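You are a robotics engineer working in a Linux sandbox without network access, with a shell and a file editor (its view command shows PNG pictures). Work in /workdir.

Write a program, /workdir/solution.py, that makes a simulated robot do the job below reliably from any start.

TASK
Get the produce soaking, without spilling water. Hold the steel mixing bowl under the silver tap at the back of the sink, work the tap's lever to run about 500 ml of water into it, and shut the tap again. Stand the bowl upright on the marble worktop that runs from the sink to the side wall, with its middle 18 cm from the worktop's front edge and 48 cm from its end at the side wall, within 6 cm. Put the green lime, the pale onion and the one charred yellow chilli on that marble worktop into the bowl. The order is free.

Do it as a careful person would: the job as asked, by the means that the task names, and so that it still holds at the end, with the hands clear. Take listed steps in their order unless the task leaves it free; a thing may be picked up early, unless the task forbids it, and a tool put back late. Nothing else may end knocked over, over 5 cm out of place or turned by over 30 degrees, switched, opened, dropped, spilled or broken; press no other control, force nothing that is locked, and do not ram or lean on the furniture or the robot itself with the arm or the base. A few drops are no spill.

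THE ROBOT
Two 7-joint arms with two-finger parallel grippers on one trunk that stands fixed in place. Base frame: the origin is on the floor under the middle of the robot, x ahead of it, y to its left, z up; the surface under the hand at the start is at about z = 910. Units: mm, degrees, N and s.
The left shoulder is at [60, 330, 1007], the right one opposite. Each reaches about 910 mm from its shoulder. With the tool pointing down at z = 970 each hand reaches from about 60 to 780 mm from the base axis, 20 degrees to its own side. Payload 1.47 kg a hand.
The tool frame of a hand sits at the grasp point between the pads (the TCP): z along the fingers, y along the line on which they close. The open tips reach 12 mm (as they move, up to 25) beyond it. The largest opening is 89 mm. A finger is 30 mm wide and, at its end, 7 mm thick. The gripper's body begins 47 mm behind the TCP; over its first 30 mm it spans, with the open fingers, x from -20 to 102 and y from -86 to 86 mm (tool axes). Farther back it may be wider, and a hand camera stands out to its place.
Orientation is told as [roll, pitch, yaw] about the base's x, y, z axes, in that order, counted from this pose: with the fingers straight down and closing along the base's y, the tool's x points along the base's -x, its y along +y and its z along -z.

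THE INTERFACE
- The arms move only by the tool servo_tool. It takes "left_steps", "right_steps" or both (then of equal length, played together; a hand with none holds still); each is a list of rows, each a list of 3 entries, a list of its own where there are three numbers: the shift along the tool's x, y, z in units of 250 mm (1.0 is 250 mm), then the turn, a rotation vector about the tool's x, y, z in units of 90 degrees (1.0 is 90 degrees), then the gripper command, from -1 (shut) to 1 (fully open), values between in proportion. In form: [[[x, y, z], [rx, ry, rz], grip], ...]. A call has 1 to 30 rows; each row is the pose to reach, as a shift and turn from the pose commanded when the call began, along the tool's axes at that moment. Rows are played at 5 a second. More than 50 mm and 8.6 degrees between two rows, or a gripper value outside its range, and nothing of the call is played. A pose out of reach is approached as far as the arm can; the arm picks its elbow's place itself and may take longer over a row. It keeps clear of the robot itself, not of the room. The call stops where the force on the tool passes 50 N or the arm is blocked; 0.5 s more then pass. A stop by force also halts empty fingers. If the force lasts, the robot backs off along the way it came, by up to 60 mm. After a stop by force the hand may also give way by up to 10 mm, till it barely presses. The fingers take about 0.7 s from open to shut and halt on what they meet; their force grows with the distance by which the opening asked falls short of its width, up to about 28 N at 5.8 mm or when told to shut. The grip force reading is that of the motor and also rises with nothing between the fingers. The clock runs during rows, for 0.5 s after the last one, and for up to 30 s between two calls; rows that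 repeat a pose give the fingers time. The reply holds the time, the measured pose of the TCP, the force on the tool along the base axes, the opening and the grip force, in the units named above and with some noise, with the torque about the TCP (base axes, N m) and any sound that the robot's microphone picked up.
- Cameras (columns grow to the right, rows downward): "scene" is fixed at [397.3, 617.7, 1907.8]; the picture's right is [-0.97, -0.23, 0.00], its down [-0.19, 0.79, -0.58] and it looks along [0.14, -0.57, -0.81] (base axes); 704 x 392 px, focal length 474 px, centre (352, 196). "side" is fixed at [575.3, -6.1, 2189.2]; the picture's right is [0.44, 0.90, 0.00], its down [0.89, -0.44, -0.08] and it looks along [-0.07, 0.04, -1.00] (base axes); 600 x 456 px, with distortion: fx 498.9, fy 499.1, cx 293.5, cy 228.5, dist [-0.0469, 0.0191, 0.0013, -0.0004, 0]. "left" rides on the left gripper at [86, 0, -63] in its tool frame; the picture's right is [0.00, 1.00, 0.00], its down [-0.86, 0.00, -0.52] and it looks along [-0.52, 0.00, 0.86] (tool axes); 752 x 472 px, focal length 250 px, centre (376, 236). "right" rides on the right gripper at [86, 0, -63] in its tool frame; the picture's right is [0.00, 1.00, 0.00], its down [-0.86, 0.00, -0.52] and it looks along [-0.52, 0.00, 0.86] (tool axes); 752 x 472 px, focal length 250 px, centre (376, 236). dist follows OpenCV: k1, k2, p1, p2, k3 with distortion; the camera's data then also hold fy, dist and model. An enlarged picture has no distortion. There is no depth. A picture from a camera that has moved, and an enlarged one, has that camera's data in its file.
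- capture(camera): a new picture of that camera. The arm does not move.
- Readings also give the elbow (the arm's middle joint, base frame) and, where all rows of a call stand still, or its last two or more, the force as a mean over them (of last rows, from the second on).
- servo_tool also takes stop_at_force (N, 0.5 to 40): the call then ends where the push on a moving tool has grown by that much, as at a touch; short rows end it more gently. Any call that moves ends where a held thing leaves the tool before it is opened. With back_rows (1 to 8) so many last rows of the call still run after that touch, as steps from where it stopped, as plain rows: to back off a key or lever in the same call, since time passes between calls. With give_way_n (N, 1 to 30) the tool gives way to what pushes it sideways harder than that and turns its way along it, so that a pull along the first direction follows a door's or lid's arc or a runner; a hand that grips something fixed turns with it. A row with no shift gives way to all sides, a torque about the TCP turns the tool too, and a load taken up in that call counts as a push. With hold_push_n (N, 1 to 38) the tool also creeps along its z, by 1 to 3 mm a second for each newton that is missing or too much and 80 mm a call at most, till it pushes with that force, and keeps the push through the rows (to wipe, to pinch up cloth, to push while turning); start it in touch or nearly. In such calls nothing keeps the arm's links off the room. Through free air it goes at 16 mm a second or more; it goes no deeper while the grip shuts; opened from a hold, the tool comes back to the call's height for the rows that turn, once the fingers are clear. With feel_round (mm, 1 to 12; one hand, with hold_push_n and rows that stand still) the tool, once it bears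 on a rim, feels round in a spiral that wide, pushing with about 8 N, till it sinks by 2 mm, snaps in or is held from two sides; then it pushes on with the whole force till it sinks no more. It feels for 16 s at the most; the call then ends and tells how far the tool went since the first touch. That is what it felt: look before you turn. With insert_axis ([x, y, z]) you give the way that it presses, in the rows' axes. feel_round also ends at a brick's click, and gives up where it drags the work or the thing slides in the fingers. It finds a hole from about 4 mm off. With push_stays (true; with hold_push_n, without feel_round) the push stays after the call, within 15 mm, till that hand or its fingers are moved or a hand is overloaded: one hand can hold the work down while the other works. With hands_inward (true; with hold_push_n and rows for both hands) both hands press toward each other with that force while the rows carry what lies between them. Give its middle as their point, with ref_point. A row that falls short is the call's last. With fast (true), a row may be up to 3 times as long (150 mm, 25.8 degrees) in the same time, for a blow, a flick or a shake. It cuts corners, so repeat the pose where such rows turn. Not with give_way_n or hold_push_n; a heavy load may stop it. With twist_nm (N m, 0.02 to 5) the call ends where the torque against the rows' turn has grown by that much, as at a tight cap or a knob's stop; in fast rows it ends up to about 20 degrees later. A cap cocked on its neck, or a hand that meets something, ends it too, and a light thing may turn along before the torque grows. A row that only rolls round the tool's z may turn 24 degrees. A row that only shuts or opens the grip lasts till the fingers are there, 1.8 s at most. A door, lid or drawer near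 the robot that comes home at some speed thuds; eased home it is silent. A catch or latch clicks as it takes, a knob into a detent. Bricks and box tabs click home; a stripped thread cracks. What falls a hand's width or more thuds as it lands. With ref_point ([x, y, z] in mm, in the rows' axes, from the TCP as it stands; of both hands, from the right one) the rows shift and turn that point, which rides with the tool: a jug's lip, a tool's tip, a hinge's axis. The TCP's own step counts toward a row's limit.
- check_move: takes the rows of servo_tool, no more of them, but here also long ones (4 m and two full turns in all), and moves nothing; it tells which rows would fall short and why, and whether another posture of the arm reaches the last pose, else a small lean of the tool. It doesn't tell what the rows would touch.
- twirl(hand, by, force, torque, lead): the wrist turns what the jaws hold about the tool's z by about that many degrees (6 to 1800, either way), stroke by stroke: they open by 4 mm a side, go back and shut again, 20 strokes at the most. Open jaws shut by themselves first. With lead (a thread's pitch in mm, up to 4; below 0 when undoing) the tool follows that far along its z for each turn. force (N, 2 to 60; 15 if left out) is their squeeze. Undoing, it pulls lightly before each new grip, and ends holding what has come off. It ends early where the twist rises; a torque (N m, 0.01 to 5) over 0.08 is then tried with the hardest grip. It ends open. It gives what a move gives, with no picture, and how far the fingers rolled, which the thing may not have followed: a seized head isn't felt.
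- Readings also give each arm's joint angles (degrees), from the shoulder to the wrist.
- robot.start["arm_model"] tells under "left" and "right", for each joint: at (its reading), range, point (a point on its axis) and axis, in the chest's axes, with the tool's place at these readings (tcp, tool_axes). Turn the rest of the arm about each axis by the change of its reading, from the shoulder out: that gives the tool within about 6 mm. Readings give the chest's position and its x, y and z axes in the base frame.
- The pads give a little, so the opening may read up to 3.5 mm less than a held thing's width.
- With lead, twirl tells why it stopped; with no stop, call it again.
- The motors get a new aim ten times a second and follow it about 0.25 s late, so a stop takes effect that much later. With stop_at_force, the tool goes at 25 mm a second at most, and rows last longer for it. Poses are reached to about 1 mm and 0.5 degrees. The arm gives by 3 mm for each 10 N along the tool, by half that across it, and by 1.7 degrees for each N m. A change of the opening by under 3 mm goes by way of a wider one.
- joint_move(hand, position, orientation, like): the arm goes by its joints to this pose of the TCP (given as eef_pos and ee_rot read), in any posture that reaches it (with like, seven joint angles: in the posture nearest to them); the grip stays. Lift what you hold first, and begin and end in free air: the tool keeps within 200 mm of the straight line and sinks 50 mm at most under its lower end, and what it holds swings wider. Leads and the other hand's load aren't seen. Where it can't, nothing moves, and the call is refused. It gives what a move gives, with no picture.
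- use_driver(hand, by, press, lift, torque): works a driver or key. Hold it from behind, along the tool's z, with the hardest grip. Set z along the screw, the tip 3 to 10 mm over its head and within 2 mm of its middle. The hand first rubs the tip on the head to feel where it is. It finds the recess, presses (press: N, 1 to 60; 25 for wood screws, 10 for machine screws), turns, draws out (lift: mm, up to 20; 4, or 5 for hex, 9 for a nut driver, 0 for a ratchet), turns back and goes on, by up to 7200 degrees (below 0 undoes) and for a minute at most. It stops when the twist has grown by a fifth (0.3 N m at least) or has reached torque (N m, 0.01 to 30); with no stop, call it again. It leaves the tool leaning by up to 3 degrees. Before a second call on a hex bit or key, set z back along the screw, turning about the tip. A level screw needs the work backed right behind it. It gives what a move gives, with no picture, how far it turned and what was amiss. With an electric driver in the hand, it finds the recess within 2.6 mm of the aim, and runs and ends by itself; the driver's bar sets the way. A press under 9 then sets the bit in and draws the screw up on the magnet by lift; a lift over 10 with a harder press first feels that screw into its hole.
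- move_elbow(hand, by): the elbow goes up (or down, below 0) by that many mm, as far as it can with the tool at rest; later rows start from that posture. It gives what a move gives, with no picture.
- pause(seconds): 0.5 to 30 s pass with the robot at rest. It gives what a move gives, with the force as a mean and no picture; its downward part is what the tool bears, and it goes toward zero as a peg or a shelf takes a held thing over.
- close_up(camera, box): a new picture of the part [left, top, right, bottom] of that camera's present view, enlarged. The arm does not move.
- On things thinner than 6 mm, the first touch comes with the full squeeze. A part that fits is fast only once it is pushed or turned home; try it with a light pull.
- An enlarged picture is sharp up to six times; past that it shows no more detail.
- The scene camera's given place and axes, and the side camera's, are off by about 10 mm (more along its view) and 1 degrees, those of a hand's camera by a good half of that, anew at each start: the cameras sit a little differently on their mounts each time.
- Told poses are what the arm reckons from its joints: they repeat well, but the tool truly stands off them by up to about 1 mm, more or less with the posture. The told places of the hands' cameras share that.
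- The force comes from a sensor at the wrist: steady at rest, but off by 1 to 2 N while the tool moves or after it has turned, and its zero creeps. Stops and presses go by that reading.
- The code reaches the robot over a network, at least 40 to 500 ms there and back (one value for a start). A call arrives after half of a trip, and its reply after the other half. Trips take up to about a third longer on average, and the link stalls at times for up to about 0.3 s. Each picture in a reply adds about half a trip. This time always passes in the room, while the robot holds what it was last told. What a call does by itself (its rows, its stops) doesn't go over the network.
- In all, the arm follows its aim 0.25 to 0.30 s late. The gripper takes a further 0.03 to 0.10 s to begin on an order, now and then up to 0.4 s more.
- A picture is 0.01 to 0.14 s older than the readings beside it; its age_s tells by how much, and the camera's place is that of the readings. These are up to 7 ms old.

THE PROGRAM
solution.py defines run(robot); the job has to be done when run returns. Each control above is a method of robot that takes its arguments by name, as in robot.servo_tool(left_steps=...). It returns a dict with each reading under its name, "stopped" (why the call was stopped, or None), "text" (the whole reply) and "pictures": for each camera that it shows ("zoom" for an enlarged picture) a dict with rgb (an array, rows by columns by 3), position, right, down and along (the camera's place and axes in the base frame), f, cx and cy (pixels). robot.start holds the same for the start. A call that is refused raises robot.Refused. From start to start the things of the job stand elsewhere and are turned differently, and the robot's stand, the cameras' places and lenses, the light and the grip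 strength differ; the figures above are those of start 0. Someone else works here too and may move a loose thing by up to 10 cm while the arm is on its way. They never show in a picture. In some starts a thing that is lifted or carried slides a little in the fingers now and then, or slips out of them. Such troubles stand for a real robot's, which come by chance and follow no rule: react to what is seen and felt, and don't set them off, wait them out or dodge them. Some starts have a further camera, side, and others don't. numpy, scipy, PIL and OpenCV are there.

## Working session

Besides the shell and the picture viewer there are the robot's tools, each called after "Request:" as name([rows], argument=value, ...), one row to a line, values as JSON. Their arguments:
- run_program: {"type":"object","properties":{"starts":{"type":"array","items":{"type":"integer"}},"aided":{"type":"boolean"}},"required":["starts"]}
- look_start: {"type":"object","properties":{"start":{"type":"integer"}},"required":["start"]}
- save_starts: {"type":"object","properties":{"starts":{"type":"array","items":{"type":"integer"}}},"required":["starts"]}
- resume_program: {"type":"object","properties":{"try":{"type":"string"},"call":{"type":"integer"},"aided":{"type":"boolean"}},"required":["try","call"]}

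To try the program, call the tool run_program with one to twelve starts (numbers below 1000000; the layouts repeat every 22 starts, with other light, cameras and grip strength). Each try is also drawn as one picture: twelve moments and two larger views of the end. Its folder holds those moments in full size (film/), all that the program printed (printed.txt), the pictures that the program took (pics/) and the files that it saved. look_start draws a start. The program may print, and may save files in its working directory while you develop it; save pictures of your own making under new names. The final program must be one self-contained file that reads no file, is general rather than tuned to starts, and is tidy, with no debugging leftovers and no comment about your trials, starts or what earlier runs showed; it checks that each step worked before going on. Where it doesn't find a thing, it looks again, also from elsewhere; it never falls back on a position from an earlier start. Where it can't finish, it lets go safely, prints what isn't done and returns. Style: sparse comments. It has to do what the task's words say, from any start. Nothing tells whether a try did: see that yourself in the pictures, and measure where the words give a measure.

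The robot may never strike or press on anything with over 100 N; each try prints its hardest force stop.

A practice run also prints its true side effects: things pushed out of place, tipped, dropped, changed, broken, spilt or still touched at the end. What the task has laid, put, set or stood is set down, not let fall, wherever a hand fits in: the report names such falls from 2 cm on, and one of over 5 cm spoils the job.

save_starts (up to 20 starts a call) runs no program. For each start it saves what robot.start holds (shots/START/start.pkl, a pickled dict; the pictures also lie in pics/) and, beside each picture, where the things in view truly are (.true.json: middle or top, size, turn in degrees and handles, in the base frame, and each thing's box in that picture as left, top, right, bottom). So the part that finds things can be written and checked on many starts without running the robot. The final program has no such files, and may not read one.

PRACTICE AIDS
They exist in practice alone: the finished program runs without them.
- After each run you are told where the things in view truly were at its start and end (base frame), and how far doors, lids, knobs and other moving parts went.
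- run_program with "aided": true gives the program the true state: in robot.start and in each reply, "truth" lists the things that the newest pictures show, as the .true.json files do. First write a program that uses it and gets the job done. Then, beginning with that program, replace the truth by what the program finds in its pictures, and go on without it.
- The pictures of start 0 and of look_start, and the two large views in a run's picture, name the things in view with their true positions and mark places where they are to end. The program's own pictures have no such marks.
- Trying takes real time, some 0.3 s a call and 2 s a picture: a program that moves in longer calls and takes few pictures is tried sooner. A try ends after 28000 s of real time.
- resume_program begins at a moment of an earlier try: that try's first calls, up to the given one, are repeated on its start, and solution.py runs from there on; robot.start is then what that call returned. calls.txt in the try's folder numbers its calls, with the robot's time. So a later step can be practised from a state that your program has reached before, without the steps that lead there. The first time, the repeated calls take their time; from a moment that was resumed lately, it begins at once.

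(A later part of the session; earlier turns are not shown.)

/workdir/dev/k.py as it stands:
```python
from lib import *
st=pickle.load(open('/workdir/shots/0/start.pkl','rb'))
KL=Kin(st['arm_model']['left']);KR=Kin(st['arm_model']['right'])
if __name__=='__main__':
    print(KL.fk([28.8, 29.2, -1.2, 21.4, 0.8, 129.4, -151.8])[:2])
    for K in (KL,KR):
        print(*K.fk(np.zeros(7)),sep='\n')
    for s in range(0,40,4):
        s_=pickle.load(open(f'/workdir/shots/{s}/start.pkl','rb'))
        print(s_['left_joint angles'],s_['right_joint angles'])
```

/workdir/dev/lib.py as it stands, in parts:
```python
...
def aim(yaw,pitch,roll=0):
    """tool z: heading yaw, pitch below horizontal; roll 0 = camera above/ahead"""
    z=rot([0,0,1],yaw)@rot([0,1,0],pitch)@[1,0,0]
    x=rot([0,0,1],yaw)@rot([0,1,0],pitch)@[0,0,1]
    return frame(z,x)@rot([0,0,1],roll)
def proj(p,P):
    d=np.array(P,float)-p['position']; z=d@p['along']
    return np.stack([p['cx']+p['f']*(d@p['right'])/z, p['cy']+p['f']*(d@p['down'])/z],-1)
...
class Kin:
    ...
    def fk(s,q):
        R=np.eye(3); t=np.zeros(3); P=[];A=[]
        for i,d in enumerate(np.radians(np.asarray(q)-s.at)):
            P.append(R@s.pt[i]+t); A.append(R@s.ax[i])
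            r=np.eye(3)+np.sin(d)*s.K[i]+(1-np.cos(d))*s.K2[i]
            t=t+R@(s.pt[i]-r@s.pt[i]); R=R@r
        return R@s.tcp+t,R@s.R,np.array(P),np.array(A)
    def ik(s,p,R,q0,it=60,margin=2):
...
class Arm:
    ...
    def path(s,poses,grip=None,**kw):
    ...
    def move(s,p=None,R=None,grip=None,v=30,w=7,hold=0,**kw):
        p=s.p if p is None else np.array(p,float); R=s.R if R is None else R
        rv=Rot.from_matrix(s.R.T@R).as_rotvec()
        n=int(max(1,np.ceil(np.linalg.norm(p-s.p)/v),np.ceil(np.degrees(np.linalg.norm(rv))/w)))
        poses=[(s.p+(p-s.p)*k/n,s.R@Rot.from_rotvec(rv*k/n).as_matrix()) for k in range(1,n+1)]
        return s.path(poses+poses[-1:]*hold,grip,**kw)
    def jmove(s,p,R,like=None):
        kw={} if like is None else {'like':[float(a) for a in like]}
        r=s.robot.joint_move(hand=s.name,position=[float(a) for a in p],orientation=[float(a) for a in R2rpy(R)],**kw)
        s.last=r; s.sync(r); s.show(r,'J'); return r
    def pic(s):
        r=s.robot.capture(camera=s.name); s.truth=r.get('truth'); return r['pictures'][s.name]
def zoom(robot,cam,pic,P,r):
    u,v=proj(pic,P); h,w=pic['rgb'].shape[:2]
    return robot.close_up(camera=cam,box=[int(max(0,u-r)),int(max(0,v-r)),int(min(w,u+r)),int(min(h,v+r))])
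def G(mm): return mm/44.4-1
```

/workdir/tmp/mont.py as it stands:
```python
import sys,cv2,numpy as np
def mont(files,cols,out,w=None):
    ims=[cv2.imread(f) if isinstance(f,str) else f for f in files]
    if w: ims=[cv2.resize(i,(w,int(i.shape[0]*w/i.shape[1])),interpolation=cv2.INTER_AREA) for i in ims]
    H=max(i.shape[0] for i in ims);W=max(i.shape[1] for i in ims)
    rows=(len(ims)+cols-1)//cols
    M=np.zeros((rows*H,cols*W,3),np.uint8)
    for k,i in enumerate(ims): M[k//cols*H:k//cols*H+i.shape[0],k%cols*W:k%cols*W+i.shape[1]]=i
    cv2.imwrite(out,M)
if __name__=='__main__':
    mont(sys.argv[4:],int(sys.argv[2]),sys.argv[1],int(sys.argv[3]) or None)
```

View /workdir/tmp/m1.png

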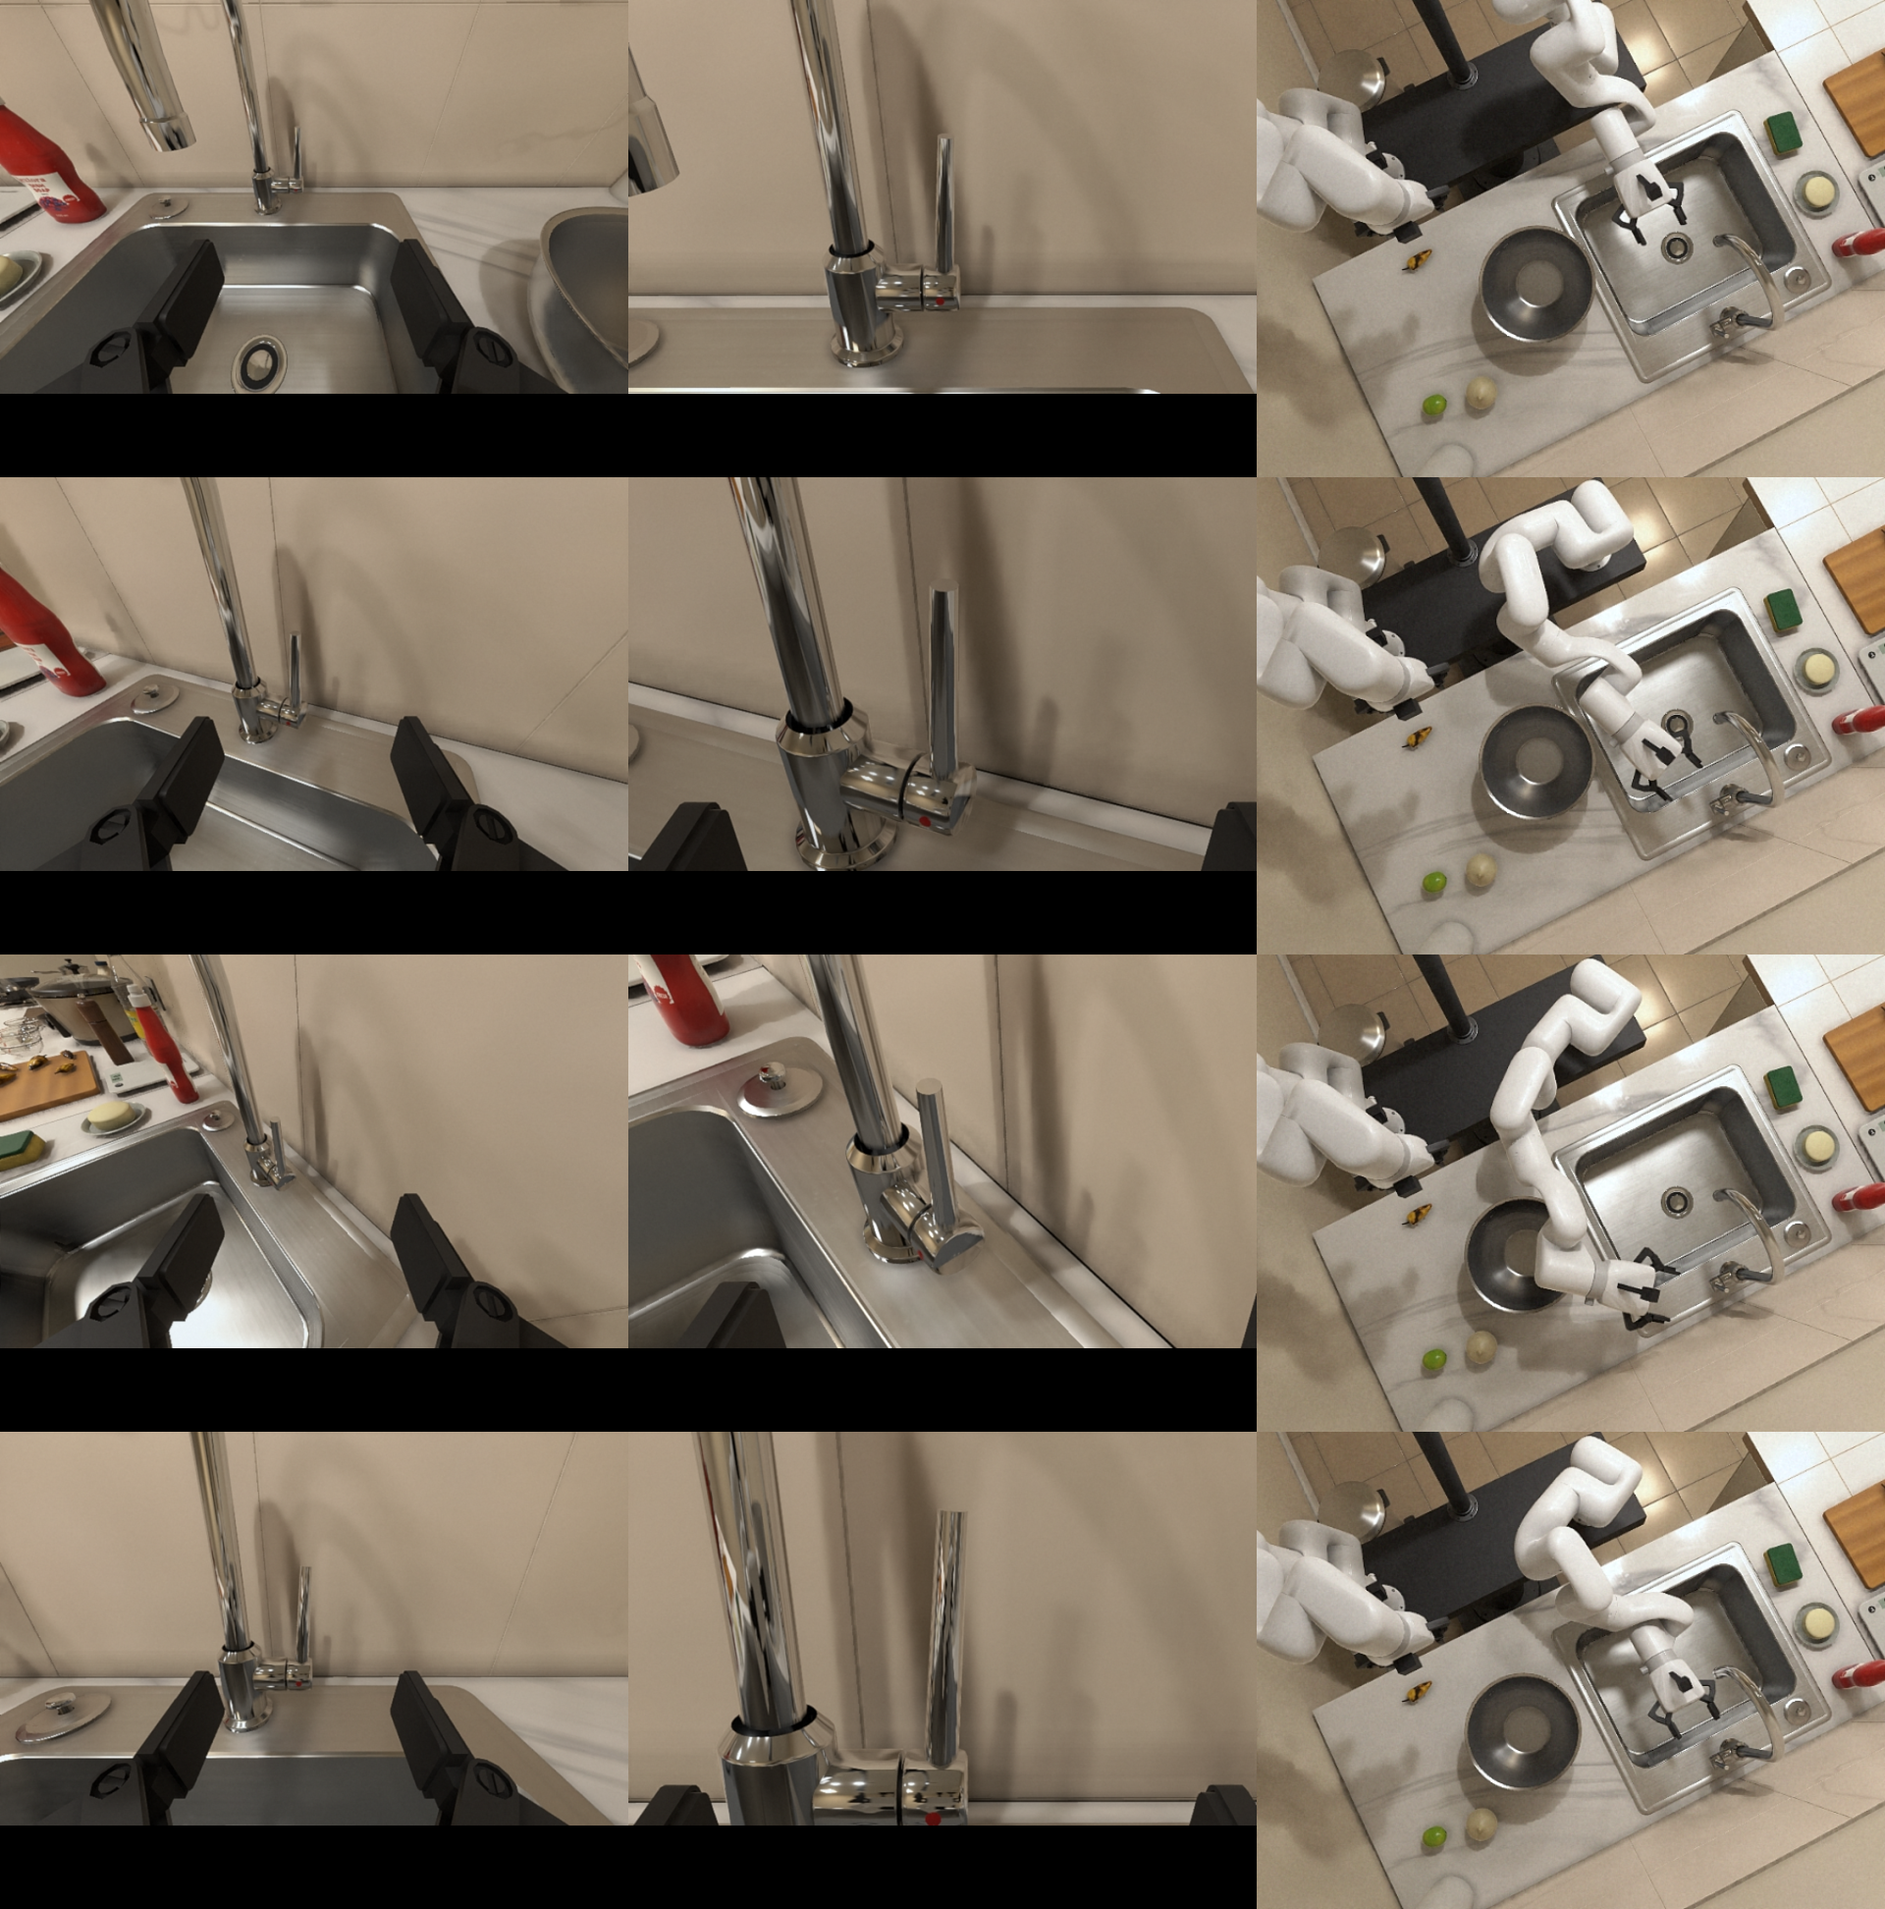

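```bash
cd /workdir/dev; cat > t1.py <<'E'
from k import *
seq=[([380,200,1250],aim(0,90,180)),([420,200,1250],aim(0,80,90)),([480,200,1200],aim(0,50,0)),([560,230,1080],aim(0,5,0)),([720,200,1060],aim(20,5,0)),([770,130,1100],aim(50,15,0)),([720,250,1010],aim(0,-10,0))]
Q=[st['left_joint angles'],[32.1, -14.9, -7.4, 84.2, -2.0, 110.7, -155.8],[19.0, -16.7, 2.6, 89.0, -3.2, 98.5, -69.1],[-3.0, -35.5, 18.5, 125.4, 0.4, 49.7, 16.0],[-69.1, -31.6, 81.5, 157.0, 8.7, -52.1, 26.8],[-96.1, -69.2, 99.5, 117.0, 38.0, -15.3, 35.1],[-116.7, -83.9, 76.7, 57.2, 27.9, 62.7, 64.4],[-120.5, -70.8, 114.0, 119.2, 22.0, -65.2, 50.6]]
for i,(p,R) in enumerate(seq):
    q=np.array(Q[i]); p0,R0=KL.fk(q)[:2]
    rv=Rot.from_matrix(R0.T@R).as_rotvec()
    for k in range(1,41):
        q,_,_=KL.ik(p0+(np.array(p)-p0)*k/40,R0@Rot.from_rotvec(rv*k/40).as_matrix(),q)
    print(q,KL.fk(q)[2][3],'\n',np.array(Q[i+1]),KL.fk(Q[i+1])[2][3:5].ravel(),'\n')
E
python3 t1.py
cat > u.py <<'E'
from lib import *
import json,cv2,glob
def load(f):
    p={k:(np.array(v) if isinstance(v,list) else v) for k,v in json.load(open(f.replace('.png','.json'))).items()}
    p['rgb']=cv2.imread(f)[:,:,::-1].copy(); return p
def ortho(p,z,x0,x1,y0,y1,s=1):
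    X,Y=np.meshgrid(np.arange(x1,x0,-s),np.arange(y1,y0,-s),indexing='ij')
    uv=proj(p,np.dstack([X,Y,np.full(X.shape,z)])).astype(np.float32)
    return cv2.remap(p['rgb'],uv[...,0],uv[...,1],cv2.INTER_LINEAR)
def truth(s):
    T={}
    for f in glob.glob(f'/workdir/shots/{s}/pics/*.true.json'):
        for t in json.load(open(f))['things']: T[t['name']]=t
    return T
def start(s): return pickle.load(open(f'/workdir/shots/{s}/start.pkl','rb'))
def save(f,rgb): cv2.imwrite('/workdir/tmp/'+f,np.ascontiguousarray(rgb[:,:,::-1]) if rgb.ndim==3 else rgb)
E
cat > t2.py <<'E'
from u import *
ims=[]
for s in range(40):
    S=start(s); t=truth(s)['sink unit worktop']['top']; dx,dy=t[0]-585,t[1]+270
    for c in ('left',):
        ims.append(ortho(S['pictures'][c],910,200+dx,950+dx,-650+dy,850+dy))
m=np.median(np.array(ims),0).astype(np.uint8)
for x in range(200,950,100): cv2.line(m,(0,950-x),(1500,950-x),(0,0,255),1); cv2.putText(m,str(x),(0,950-x),0,.5,(255,255,0))
for y in range(-600,850,100): cv2.line(m,(850-y,0),(850-y,750),(0,0,255),1); cv2.putText(m,str(y),(850-y,12),0,.5,(255,255,0))
save('o.png',m)
E
python3 t2.py
```

```text
[  32.36  -14.94   -7.57   84.14   -2.09  110.66 -155.69] [  42.41  349.35 1303.51] 
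 [  32.1  -14.9   -7.4   84.2   -2.   110.7 -155.8] [  42.42  349.03 1303.54  311.13  231.06 1496.39] 

[ 19.17 -16.89   2.34  89.14  -3.    98.41 -69.21] [  26.32  339.45 1302.6 ] 
 [ 19.  -16.7   2.6  89.   -3.2  98.5 -69.1] [  27.15  338.81 1302.72  308.01  225.71 1480.59] 

[ -3.14 -35.51  18.63 125.52   0.66  49.62  15.74] [ -68.55  306.14 1274.42] 
 [ -3.  -35.5  18.5 125.4   0.4  49.7  16. ] [ -68.52  306.58 1274.47  265.14  221.06 1342.85] 

[-68.64 -30.72  81.65 156.91   9.47 -52.08  25.69] [  56.36  177.82 1262.81] 
 [-69.1 -31.6  81.5 157.    8.7 -52.1  26.8] [  56.19  174.25 1260.65  308.24  265.47 1033.79] 

[-96.04 -69.59  99.18 116.95  37.42 -14.92  36.11] [ 140.83   59.49 1101.36] 
 [-96.1 -69.2  99.5 117.   38.  -15.3  35.1] [ 141.03   60.12 1102.99  468.34  156.29 1019.75] 

[-116.32  -83.66   77.32   57.86   27.2    61.93   64.63] [ 234.54   92.88 1050.86] 
 [-116.7  -83.9   76.7   57.2   27.9   62.7   64.4] [ 236.04   93.88 1050.2   559.15  -15.9  1133.06] 

[-119.62  -72.98  112.27  119.5    22.52  -64.69   53.16] [ 243.67  105.46 1073.78] 
 [-120.5  -70.8  114.   119.2   22.   -65.2   50.6] [ 245.42  109.95 1083.22  485.71  308.19  921.12] 
```

View /workdir/tmp/o.png

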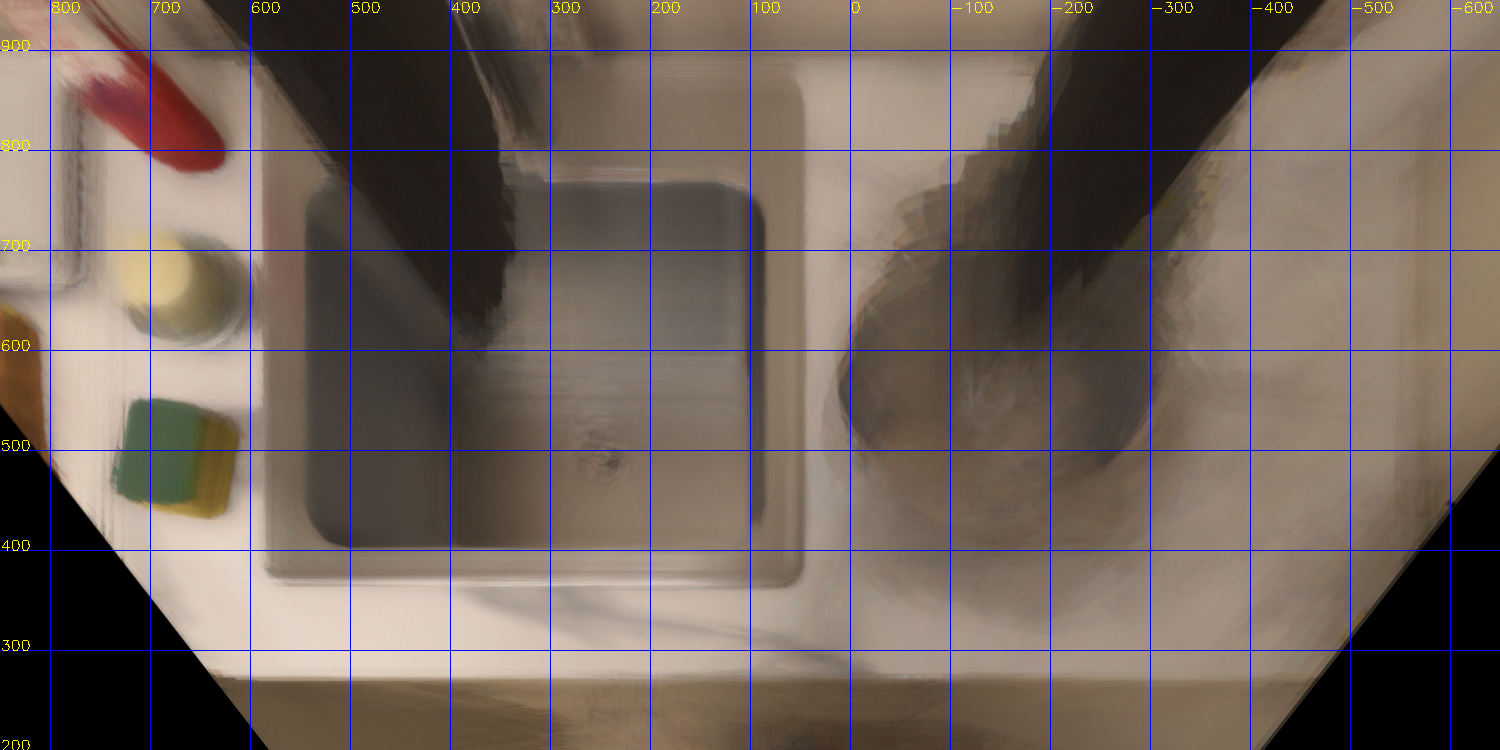

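```bash
cd /workdir; cat > dev/e2.py <<'E'
def run(robot):
    L=Arm(robot,'left'); Rr=Arm(robot,'right')
    # left camera level, looking along -y
    def look(campos,yaw,pitch=0):
        R=aim(yaw,31+pitch,180); L.move(np.array(campos)-R@[86,0,-63],R)
    L.move([400,250,1200],aim(-45,70,180))
    look([541,330,1000],-90)
    pic=L.pic(); zoom(robot,'left',pic,[541,-62,972],60)
    look([400,200,1230],-90)
    Rr.move([400,-250,1130],aim(0,90,180))
    pic=L.pic(); zoom(robot,'left',pic,[400,-250,1180],50)
    Rr.move([400,-250,1130],aim(0,90,90))
    pic=L.pic(); zoom(robot,'left',pic,[400,-250,1180],50)
    Rr.move(grip=G(45),hold=2); zoom(robot,'left',pic,[400,-250,1180],50)
    Rr.move(grip=-1,hold=2); zoom(robot,'left',pic,[400,-250,1180],50)
    look([350,330,1200],0,-20)
    L.pic()
E
cat dev/lib.py dev/e2.py > solution.py
```

```text
(no output)
```

Request:
run_program(starts=[0], aided=true)

```text
start 0: the program ran to its end; ended at 19 s after 17 calls; force stops 0; side effects: none; picture: runs/005_start0/film.png
truly, at the start (base frame, mm): steel mixing bowl middle [541.0, -62.0, 972.0], turned 8.0 degrees; sink unit worktop top [585.0, -270.0, 910.0], turned -90.0 degrees; roasted chilli middle [355.0, -305.0, 920.0], turned 103.0 degrees; lime middle [686.0, -413.0, 934.0]; onion middle [708.0, -298.0, 949.0], turned 102.0 degrees
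truly, at the end (base frame, mm): steel mixing bowl middle [541.0, -62.0, 972.0], turned 8.0 degrees; sink unit worktop top [585.0, -270.0, 910.0], turned -90.0 degrees; roasted chilli middle [355.0, -305.0, 920.0], turned 103.0 degrees; lime middle [686.0, -413.0, 934.0]; onion middle [708.0, -298.0, 949.0], turned 102.0 degrees; tap spout middle [747.0, 318.0, 1182.0], turned to 0.0 degrees (shut 0.0, open 60.0)
truly, parts that move: tap spout turns from 0 (shut) to 60 (open) degrees: 0 at the start, 0 to 0 on the way, 0 at the end; tap lever turns from 0 (shut) to 40 (open) degrees: 0 at the start, 0 to 0 on the way, 0 at the end
, 'the left forearm leant on something, up to 81 N', 'hardest press of base, trunk or arm so far: 31 N', 'stops so far: 1', 'stopped in row 5 (left hand): the arm was blocked (forearm on something outside); the commanded pose is now the measured one']
 l t 7.8 p [403.1, 111.4, 1263.8] r [-0.7, -57.5, -87.6] F [-0.3, 1.4, 0.3] T [-0.09, -0.02, 0.06] o 88.8 0.0 q [164.3, -103.7, -9.1, 109.8, -76.6, 112.6, -175.3] stopped in row 7 (left hand): the arm was blocked; the commanded pose is now the measured one ['the left upper arm leant on something, up to 28 N', 'hardest press of base, trunk or arm so far: 31 N', 'stops so far: 2', 'stopped in row 7 (left hand): the arm was blocked; the commanded pose is now the measured one']
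 r t 9.8 p [399.7, -250.3, 1129.8] r [-0.1, 0.2, 0.0] F [-0.5, -0.2, -0.4] T [0.03, -0.07, 0.01] o 88.8 0.0 q [67.1, -32.3, -37.0, 112.1, -18.8, 94.7, -146.9]  ['the left upper arm leant on something, up to 12 N', 'hardest press of base, trunk or arm so far: 31 N', 'stops so far: 2']
 r t 12.8 p [400.7, -250.2, 1128.8] r [-0.6, 0.2, 16.9] F [-0.1, 0.0, -0.2] T [-0.01, 0.0, 0.0] o 88.8 0.1 q [68.1, -32.5, -37.4, 112.1, -19.6, 94.8, -163.2] stopped in row 4 (right hand): the arm was blocked (forearm on something outside); the commanded pose is now the measured one ['the right forearm leant on something, up to 57 N', 'hardest press of base, trunk or arm so far: 56 N', 'stops so far: 3', 'stopped in row 4 (right hand): the arm was blocked (forearm on something outside); the commanded pose is now the measured one']
 r t 15.1 p [400.6, -250.1, 1128.9] r [-0.5, 0.1, 16.9] F [0.01, 0.02, -0.25] T [0.01, 0.0, 0.01] o 45.2 0.0 q [68.1, -32.6, -37.4, 112.2, -19.6, 94.8, -163.2]  ['hardest press of base, trunk or arm so far: 56 N', 'stops so far: 3']
 r t 17.2 p [400.6, -250.1, 1128.9] r [-0.5, 0.1, 16.9] F [0.04, -0.01, -0.25] T [0.0, 0.02, 0.01] o 0.0 22.5 q [68.1, -32.6, -37.4, 112.2, -19.6, 94.8, -163.2]  ['hardest press of base, trunk or arm so far: 56 N', 'stops so far: 3']
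 l t 18.5 p [403.2, 113.5, 1264.0] r [-0.1, -57.6, -86.8] F [-0.5, 1.1, 0.7] T [-0.02, -0.03, 0.08] o 88.8 0.1 q [163.5, -103.7, -9.3, 110.6, -77.0, 112.3, -174.7] stopped in row 2 (left hand): the arm was blocked; the commanded pose is now the measured one ['the left upper arm leant on something, up to 15 N', 'hardest press of base, trunk or arm so far: 56 N', 'stops so far: 4', 'stopped in row 2 (left hand): the arm was blocked; the commanded pose is now the measured one']
```

```bash
cd /workdir; head -3 runs/005_start0/printed.txt | cut -c1-330; ls runs/005_start0/pics | grep png | tr '\n' ' '; python3 tmp/mont.py tmp/m1.png 2 600 runs/005_start0/film/{04,06,09,11}*.png
```

```text
 l t 3.1 p [398.8, 249.9, 1201.0] r [-0.1, -20.0, -44.8] F [0.0, 0.4, 0.1] T [-0.06, 0.0, 0.0] o 88.8 0.0 q [87.3, -57.0, -36.0, 111.9, -34.8, 95.3, -175.1]  []
 l t 4.8 p [456.6, 245.0, 1139.0] r [-3.4, -35.0, -60.9] F [0.4, 0.6, 0.7] T [-0.04, 0.07, -0.03] o 88.8 0.0 q [121.1, -99.1, -33.6, 117.8, -65.7, 108.1, -175.6] stopped in row 5 (left hand): the arm was blocked (forearm on something outside); the commanded pose is now the measured one ['left hand out of reach, approached as far
 l t 7.8 p [403.1, 111.4, 1263.8] r [-0.7, -57.5, -87.6] F [-0.3, 1.4, 0.3] T [-0.09, -0.02, 0.06] o 88.8 0.0 q [164.3, -103.7, -9.1, 109.8, -76.6, 112.6, -175.3] stopped in row 7 (left hand): the arm was blocked; the commanded pose is now the measured one ['the left upper arm leant on something, up to 28 N', 'hardest press of b
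000_left.png 000_right.png 000_scene.png 000_side.png 003_left.png 005_zoom.png 008_left.png 009_zoom.png 012_left.png 013_zoom.png 015_zoom.png 018_zoom.png 020_left.png 
```

View /workdir/tmp/m1.png

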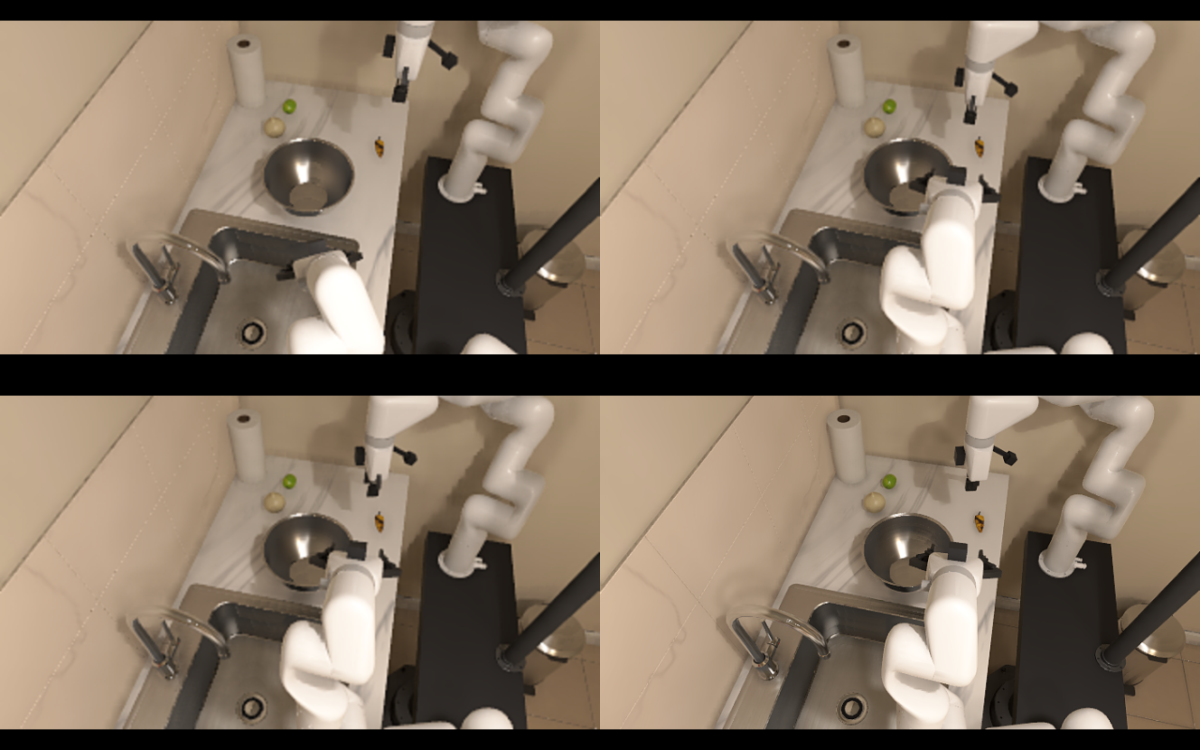

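```bash
cd /workdir; python3 tmp/mont.py tmp/m1.png 2 0 runs/005_start0/pics/{003_left,005_zoom,008_left,009_zoom,013_zoom,018_zoom}.png; cd dev; python3 -c "
from k import *
print(KL.fk([121.1, -99.1, -33.6, 117.8, -65.7, 108.1, -175.6])[2])
print(KL.fk([164.3, -103.7, -9.1, 109.8, -76.6, 112.6, -175.3])[2])
print(KR.fk([68.1, -32.5, -37.4, 112.1, -19.6, 94.8, -163.2])[2])
"
```

```text
[[  60.    330.   1007.  ]
 [  60.    330.   1007.  ]
 [ 209.39  577.76  960.65]
 [ 237.9   568.63 1003.83]
 [ 375.13  432.89 1297.18]
 [ 375.13  432.89 1297.18]
 [ 422.26  324.68 1261.59]]
[[  60.    330.   1007.  ]
 [  60.    330.   1007.  ]
 [ 334.03  407.09  937.6 ]
 [ 348.11  402.35  987.99]
 [ 401.17  360.06 1332.53]
 [ 401.17  360.06 1332.53]
 [ 399.01  237.37 1344.27]]
[[  60.   -330.   1007.  ]
 [  60.   -330.   1007.  ]
 [   1.25 -476.09 1254.06]
 [  43.95 -455.29 1276.5 ]
 [ 337.26 -290.   1376.3 ]
 [ 337.26 -290.   1376.3 ]
 [ 400.48 -248.86 1278.92]]
```

View /workdir/tmp/m1.png

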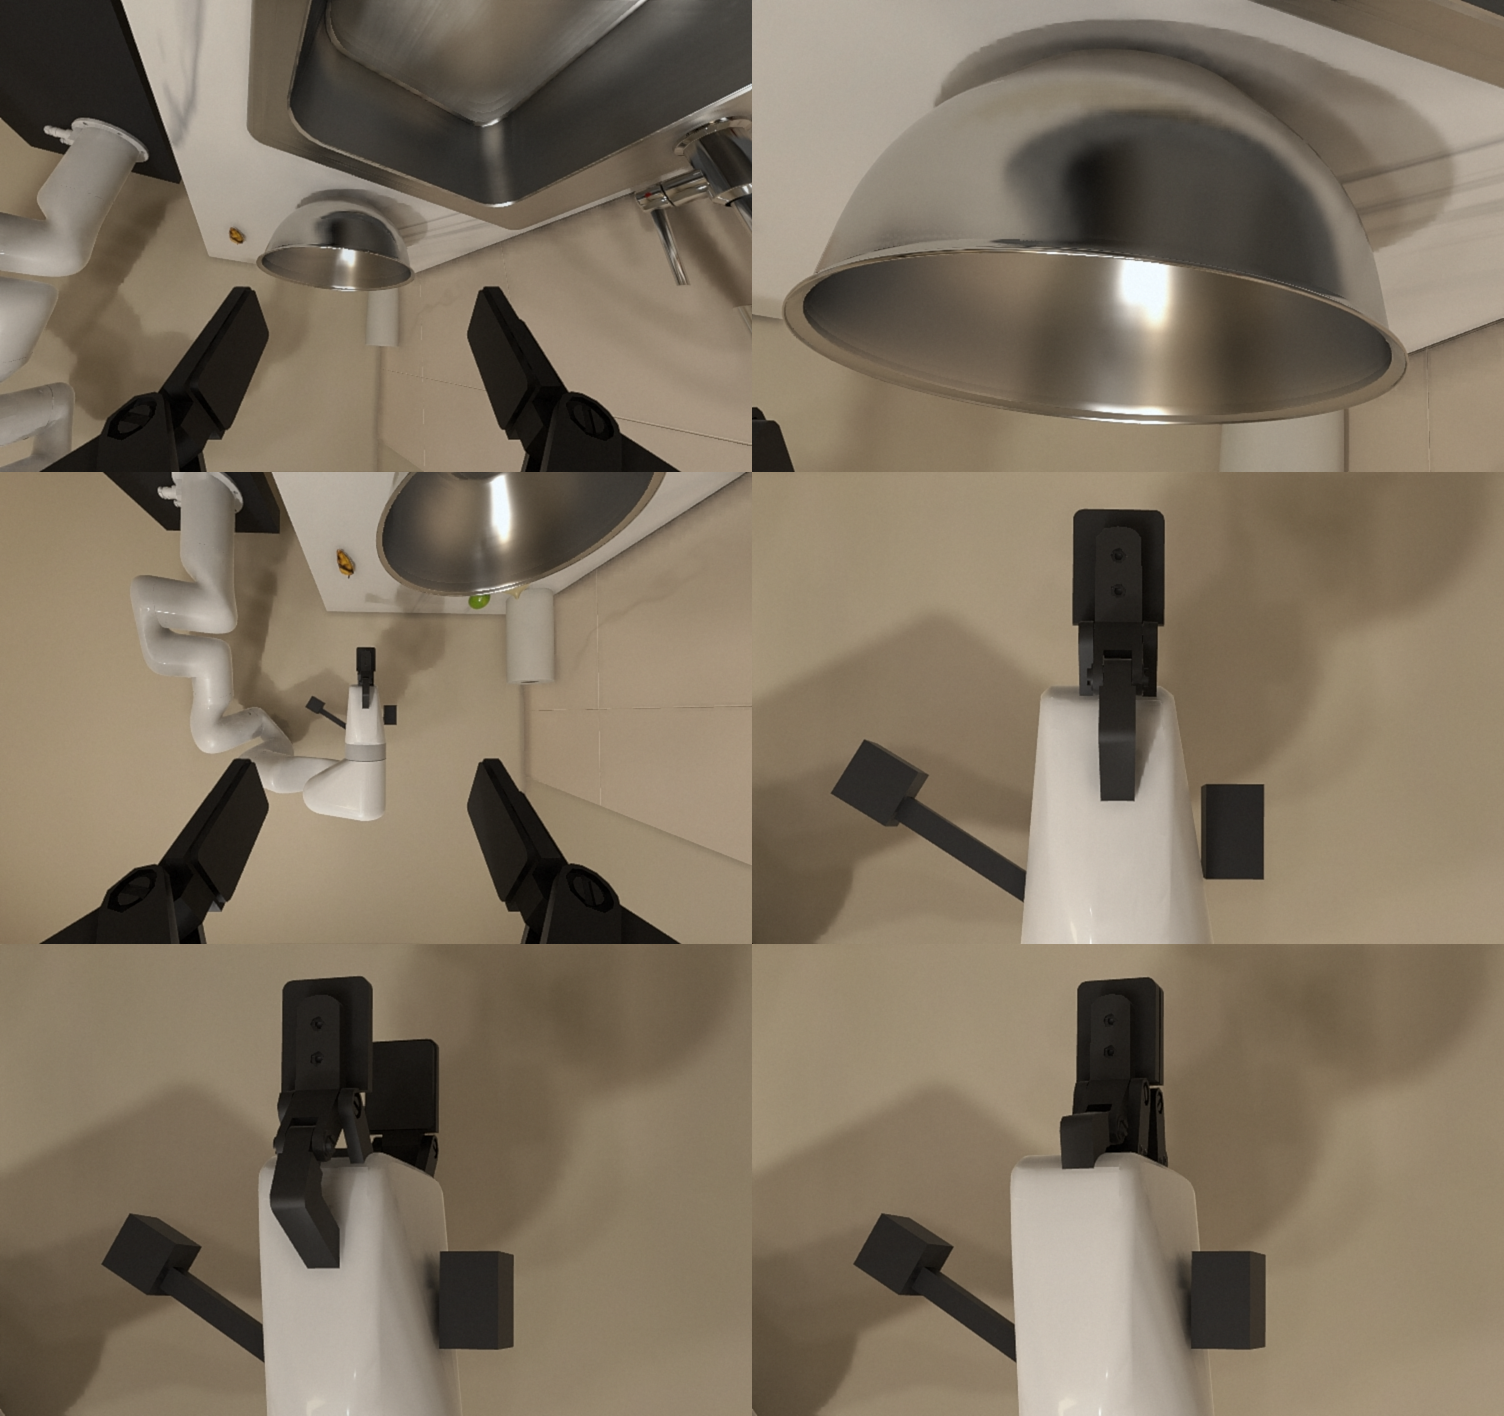

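```bash
cd /workdir; cat > dev/e3.py <<'E'
def run(robot):
    L=Arm(robot,'left'); Rr=Arm(robot,'right')
    KL=Kin(robot.start['arm_model']['left']);KR=Kin(robot.start['arm_model']['right'])
    def jm(A,K,q):
        p,R=K.fk(q)[:2]
        try: A.jmove(p,R,q)
        except robot.Refused as e: print('refused',e)
    jm(L,KL,[10,-20,0,100,0,100,-90])
    jm(L,KL,[-10,-20,0,110,0,60,0])
    R=aim(-90,-31,0); p=np.array([330,150,1250])-R@[86,0,-63]
    q,a,b=KL.ik(p,R,[-50,0,0,130,90,90,0]); print(q,a,b,KL.fk(q)[2])
    jm(Rr,KR,[30,-20,0,100,0,100,-90])
    jm(Rr,KR,[0,-20,0,100,0,100,0])
    for q in ([0,-20,0,100,0,100,90],[0,20,0,80,0,20,0],[0,60,0,40,0,0,0]):
        jm(Rr,KR,q)
        for c in ('scene','side'): robot.capture(camera=c)
    for q in ([0,0,0,100,0,20,0],[20,50,0,30,0,0,90]):
        jm(L,KL,q)
        for c in ('scene','side'): robot.capture(camera=c)
E
cat dev/lib.py dev/e3.py > solution.py
```

```text
(no output)
```

Request:
run_program(starts=[0])

```text
start 0: the program ran to its end; ended at 20 s after 19 calls; force stops 1, the hardest at 50 N; side effects: none; picture: runs/006_start0/film.png
truly, at the start (base frame, mm): steel mixing bowl middle [541.0, -62.0, 972.0], turned 8.0 degrees; sink unit worktop top [585.0, -270.0, 910.0], turned -90.0 degrees; roasted chilli middle [355.0, -305.0, 920.0], turned 103.0 degrees; lime middle [686.0, -413.0, 934.0]; onion middle [708.0, -298.0, 949.0], turned 102.0 degrees
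truly, at the end (base frame, mm): steel mixing bowl middle [541.0, -62.0, 972.0], turned 8.0 degrees; sink unit worktop top [585.0, -270.0, 910.0], turned -90.0 degrees; roasted chilli middle [355.0, -305.0, 920.0], turned 103.0 degrees; lime middle [686.0, -413.0, 934.0]; onion middle [708.0, -298.0, 949.0], turned 102.0 degrees; tap spout middle [748.0, 308.0, 1182.0], turned to 6.9 degrees (shut 0.0, open 60.0); kitchen roll middle [839.0, -450.0, 1025.0], turned -90.0 degrees; tap lever middle [825.0, 258.0, 982.0], turned to 0.0 degrees (shut 0.0, open 40.0); plug middle [819.0, 508.0, 926.0], turned -90.0 degrees; dish soap middle [800.0, 660.0, 1022.0], turned -90.0 degrees; dish soap block middle [650.0, 655.0, 928.0], turned -90.0 degrees; soap dish middle [650.0, 655.0, 918.0], turned -90.0 degrees; sponge middle [480.0, 650.0, 926.0]
truly, parts that move: tap spout turns from 0 (shut) to 60 (open) degrees: 0 at the start, 0 to 6.9 on the way, 6.9 at the end; tap lever turns from 0 (shut) to 40 (open) degrees: 0 at the start, 0 to 0 on the way, 0 at the end
J l t 1.8 p [403.3, 270.2, 1189.0] r [0.2, 0.2, 80.0] F [0.1, 0.0, 0.2] T [0.03, -0.01, -0.03] o 88.8 0.0 q [10.1, -19.9, -0.3, 100.0, 0.1, 100.2, -90.1]  []
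J l t 4.4 p [533.2, 413.4, 1201.9] r [0.1, 29.8, -170.0] F [-0.3, 0.0, 0.0] T [0.02, -0.06, -0.02] o 88.8 0.0 q [-11.8, -19.9, 1.4, 109.9, 0.9, 60.2, -0.7]  []
[ -22.55  -33.99   30.86  161.12  131.5   116.25 -121.48] 0.002551321422637821 0.00048383018688664346 [[  60.    330.   1007.  ]
 [  60.    330.   1007.  ]
 [ -91.27  267.12 1249.93]
 [ -46.39  256.64 1275.16]
 [ 265.27  283.75 1115.63]
 [ 265.27  283.75 1115.63]
 [ 330.09  180.12 1131.6 ]]
J r t 6.4 p [362.1, -155.7, 1189.4] r [-0.2, 0.0, -60.1] F [-0.1, -0.2, 0.3] T [0.04, 0.0, 0.01] o 88.8 0.1 q [29.7, -19.9, 0.2, 99.8, 0.1, 100.2, -90.0]  []
J r t 9.1 p [409.0, -330.2, 1189.7] r [0.1, 0.0, 180.0] F [-0.4, -0.5, -0.1] T [0.1, -0.04, 0.01] o 88.8 0.1 q [0.0, -19.9, 0.0, 99.9, -0.1, 100.1, 0.0]  []
J r t 11.7 p [408.8, -329.8, 1189.3] r [0.1, 0.2, 90.0] F [-0.2, -0.5, -0.3] T [0.09, -0.03, 0.01] o 88.8 0.1 q [-0.1, -20.0, 0.2, 100.0, -0.1, 100.1, 90.1]  []
J r t 15.1 p [812.3, -330.4, 1223.7] r [0.1, 60.0, -179.9] F [-0.8, -0.8, -0.1] T [0.07, -0.08, 0.12] o 88.8 0.1 q [-0.8, 20.0, 0.9, 79.9, -0.5, 20.0, 0.2]  []
refused it found no way there; nothing moved
J l t 18.1 p [643.7, 377.4, 1235.3] r [0.2, 45.5, -175.5] F [-0.9, 0.5, 0.6] T [-0.03, -0.06, -0.08] o 88.8 0.0 q [-9.0, -8.5, 3.9, 103.1, 1.7, 39.9, -1.3] stopped (left hand): the force on the tool passed its limit at 50 N (the readings are from after the stop); the commanded pose is now the measured one ['stops so far: 1, the hardest at 50 N', 'stopped (left hand): the force on the tool passed its limit at 50 N (the readings are from after the stop); the commanded pose is now the measured one']
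refused it found no way there; nothing moved
```

```bash
cd /workdir/dev; cat > body.py <<'E'
import numpy as np
# capsules per link, in the zero posture relative to the shoulder: (link, from, to, r0, r1)
CAPS=[
 (0,(0,0,-90),(0,0,-90),50,50),
 (0,(0,-5,0),(0,25,0),52,52),
 (1,(0,75,0),(0,70,90),52,45),
 (1,(0,70,90),(0,0,150),45,47),
 (1,(0,0,150),(0,0,190),47,47),
 (2,(0,0,190),(0,0,230),47,47),
 (2,(0,0,230),(52,0,293),47,47),
 (2,(52,0,293),(52,-30,293),47,47),
 (3,(52,-70,293),(10,-65,370),47,40),
 (3,(10,-65,370),(-25,0,440),40,45),
 (3,(-25,0,440),(-25,0,470),45,45),
 (4,(-25,0,470),(-25,0,520),45,44),
 (4,(-25,0,520),(-25,60,580),44,32),
 (4,(-25,60,580),(-25,65,635),32,38),
 (5,(-25,10,635),(-101,0,640),45,42),
 (5,(-101,0,640),(-101,0,732),42,40),
]
E
cat > t3.py <<'E'
from u import *
from k import *
from body import CAPS
import sys
sys.path.append('../tmp'); from mont import mont
def frames(K,q):
    out=[]
    for qq in (np.zeros(7),q):
        R=np.eye(3);t=np.zeros(3);F=[]
        for i,d in enumerate(np.radians(np.asarray(qq)-K.at)):
            r=np.eye(3)+np.sin(d)*K.K[i]+(1-np.cos(d))*K.K2[i]
            t=t+R@(K.pt[i]-r@K.pt[i]); R=R@r; F.append((R,t))
        out.append(F)
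    return [(R@R0.T,t-R@R0.T@t0) for (R0,t0),(R,t) in zip(*out)]
def projd(p,P):
    d=np.array(P)-p['position']; z=d@p['along']; x=d@p['right']/z;y=d@p['down']/z
    if 'dist' in p:
        r2=x*x+y*y;k=1+p['dist'][0]*r2+p['dist'][1]*r2*r2;x*=k;y*=k
    return p['cx']+p['f']*x,p['cy']+p['f']*y,z
def draw(f,arms,crop=None,S=2):
    p=load(f); im=cv2.resize(p['rgb'][:,:,::-1],None,fx=S,fy=S)
    for K,q in arms:
        F=frames(K,q); m=np.zeros(im.shape[:2],np.uint8)
        for l,a,b,r0,r1 in CAPS:
            for t in np.linspace(0,1,8):
                c=F[l][0]@(K.pt[0]+np.array(a)*(1-t)+np.array(b)*t)+F[l][1]
                u,v,z=projd(p,c); cv2.circle(m,(int(u*S),int(v*S)),int(S*p['f']*(r0*(1-t)+r1*t)/z),255,-1)
        cv2.drawContours(im,cv2.findContours(m,cv2.RETR_LIST,1)[0],-1,(0,0,255),1)
    if crop: im=im[crop[1]*S:crop[3]*S,crop[0]*S:crop[2]*S]
    return im
r='/workdir/runs/'
qR0=st['right_joint angles'];qL0=st['left_joint angles']
if __name__=='__main__':
  f6=sorted(glob.glob(r+'006_start0/pics/*_side.png'))
  mont([draw(r+'005_start0/pics/008_left.png',[(KR,[67.1, -32.3, -37.0, 112.1, -18.8, 94.7, -146.9])],(100,40,450,370)),
   draw(r+'004_start0/pics/018_side.png',[(KR,qR0),(KL,[-116.7, -83.9, 76.7, 57.2, 27.9, 62.7, 64.4])],(0,0,420,370)),
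   draw(r+'004_start0/pics/013_side.png',[(KL,[-96.1, -69.2, 99.5, 117.0, 38.0, -15.3, 35.1])],(100,0,450,330)),
   draw(f6[2],[(KR,[-0.8, 20.0, 0.9, 79.9, -0.5, 20.0, 0.2]),(KL,[-11.8, -19.9, 1.4, 109.9, 0.9, 60.2, -0.7])],(0,0,450,400))],2,'../tmp/m1.png')
E
python3 t3.py
```

```text
(no output)
```

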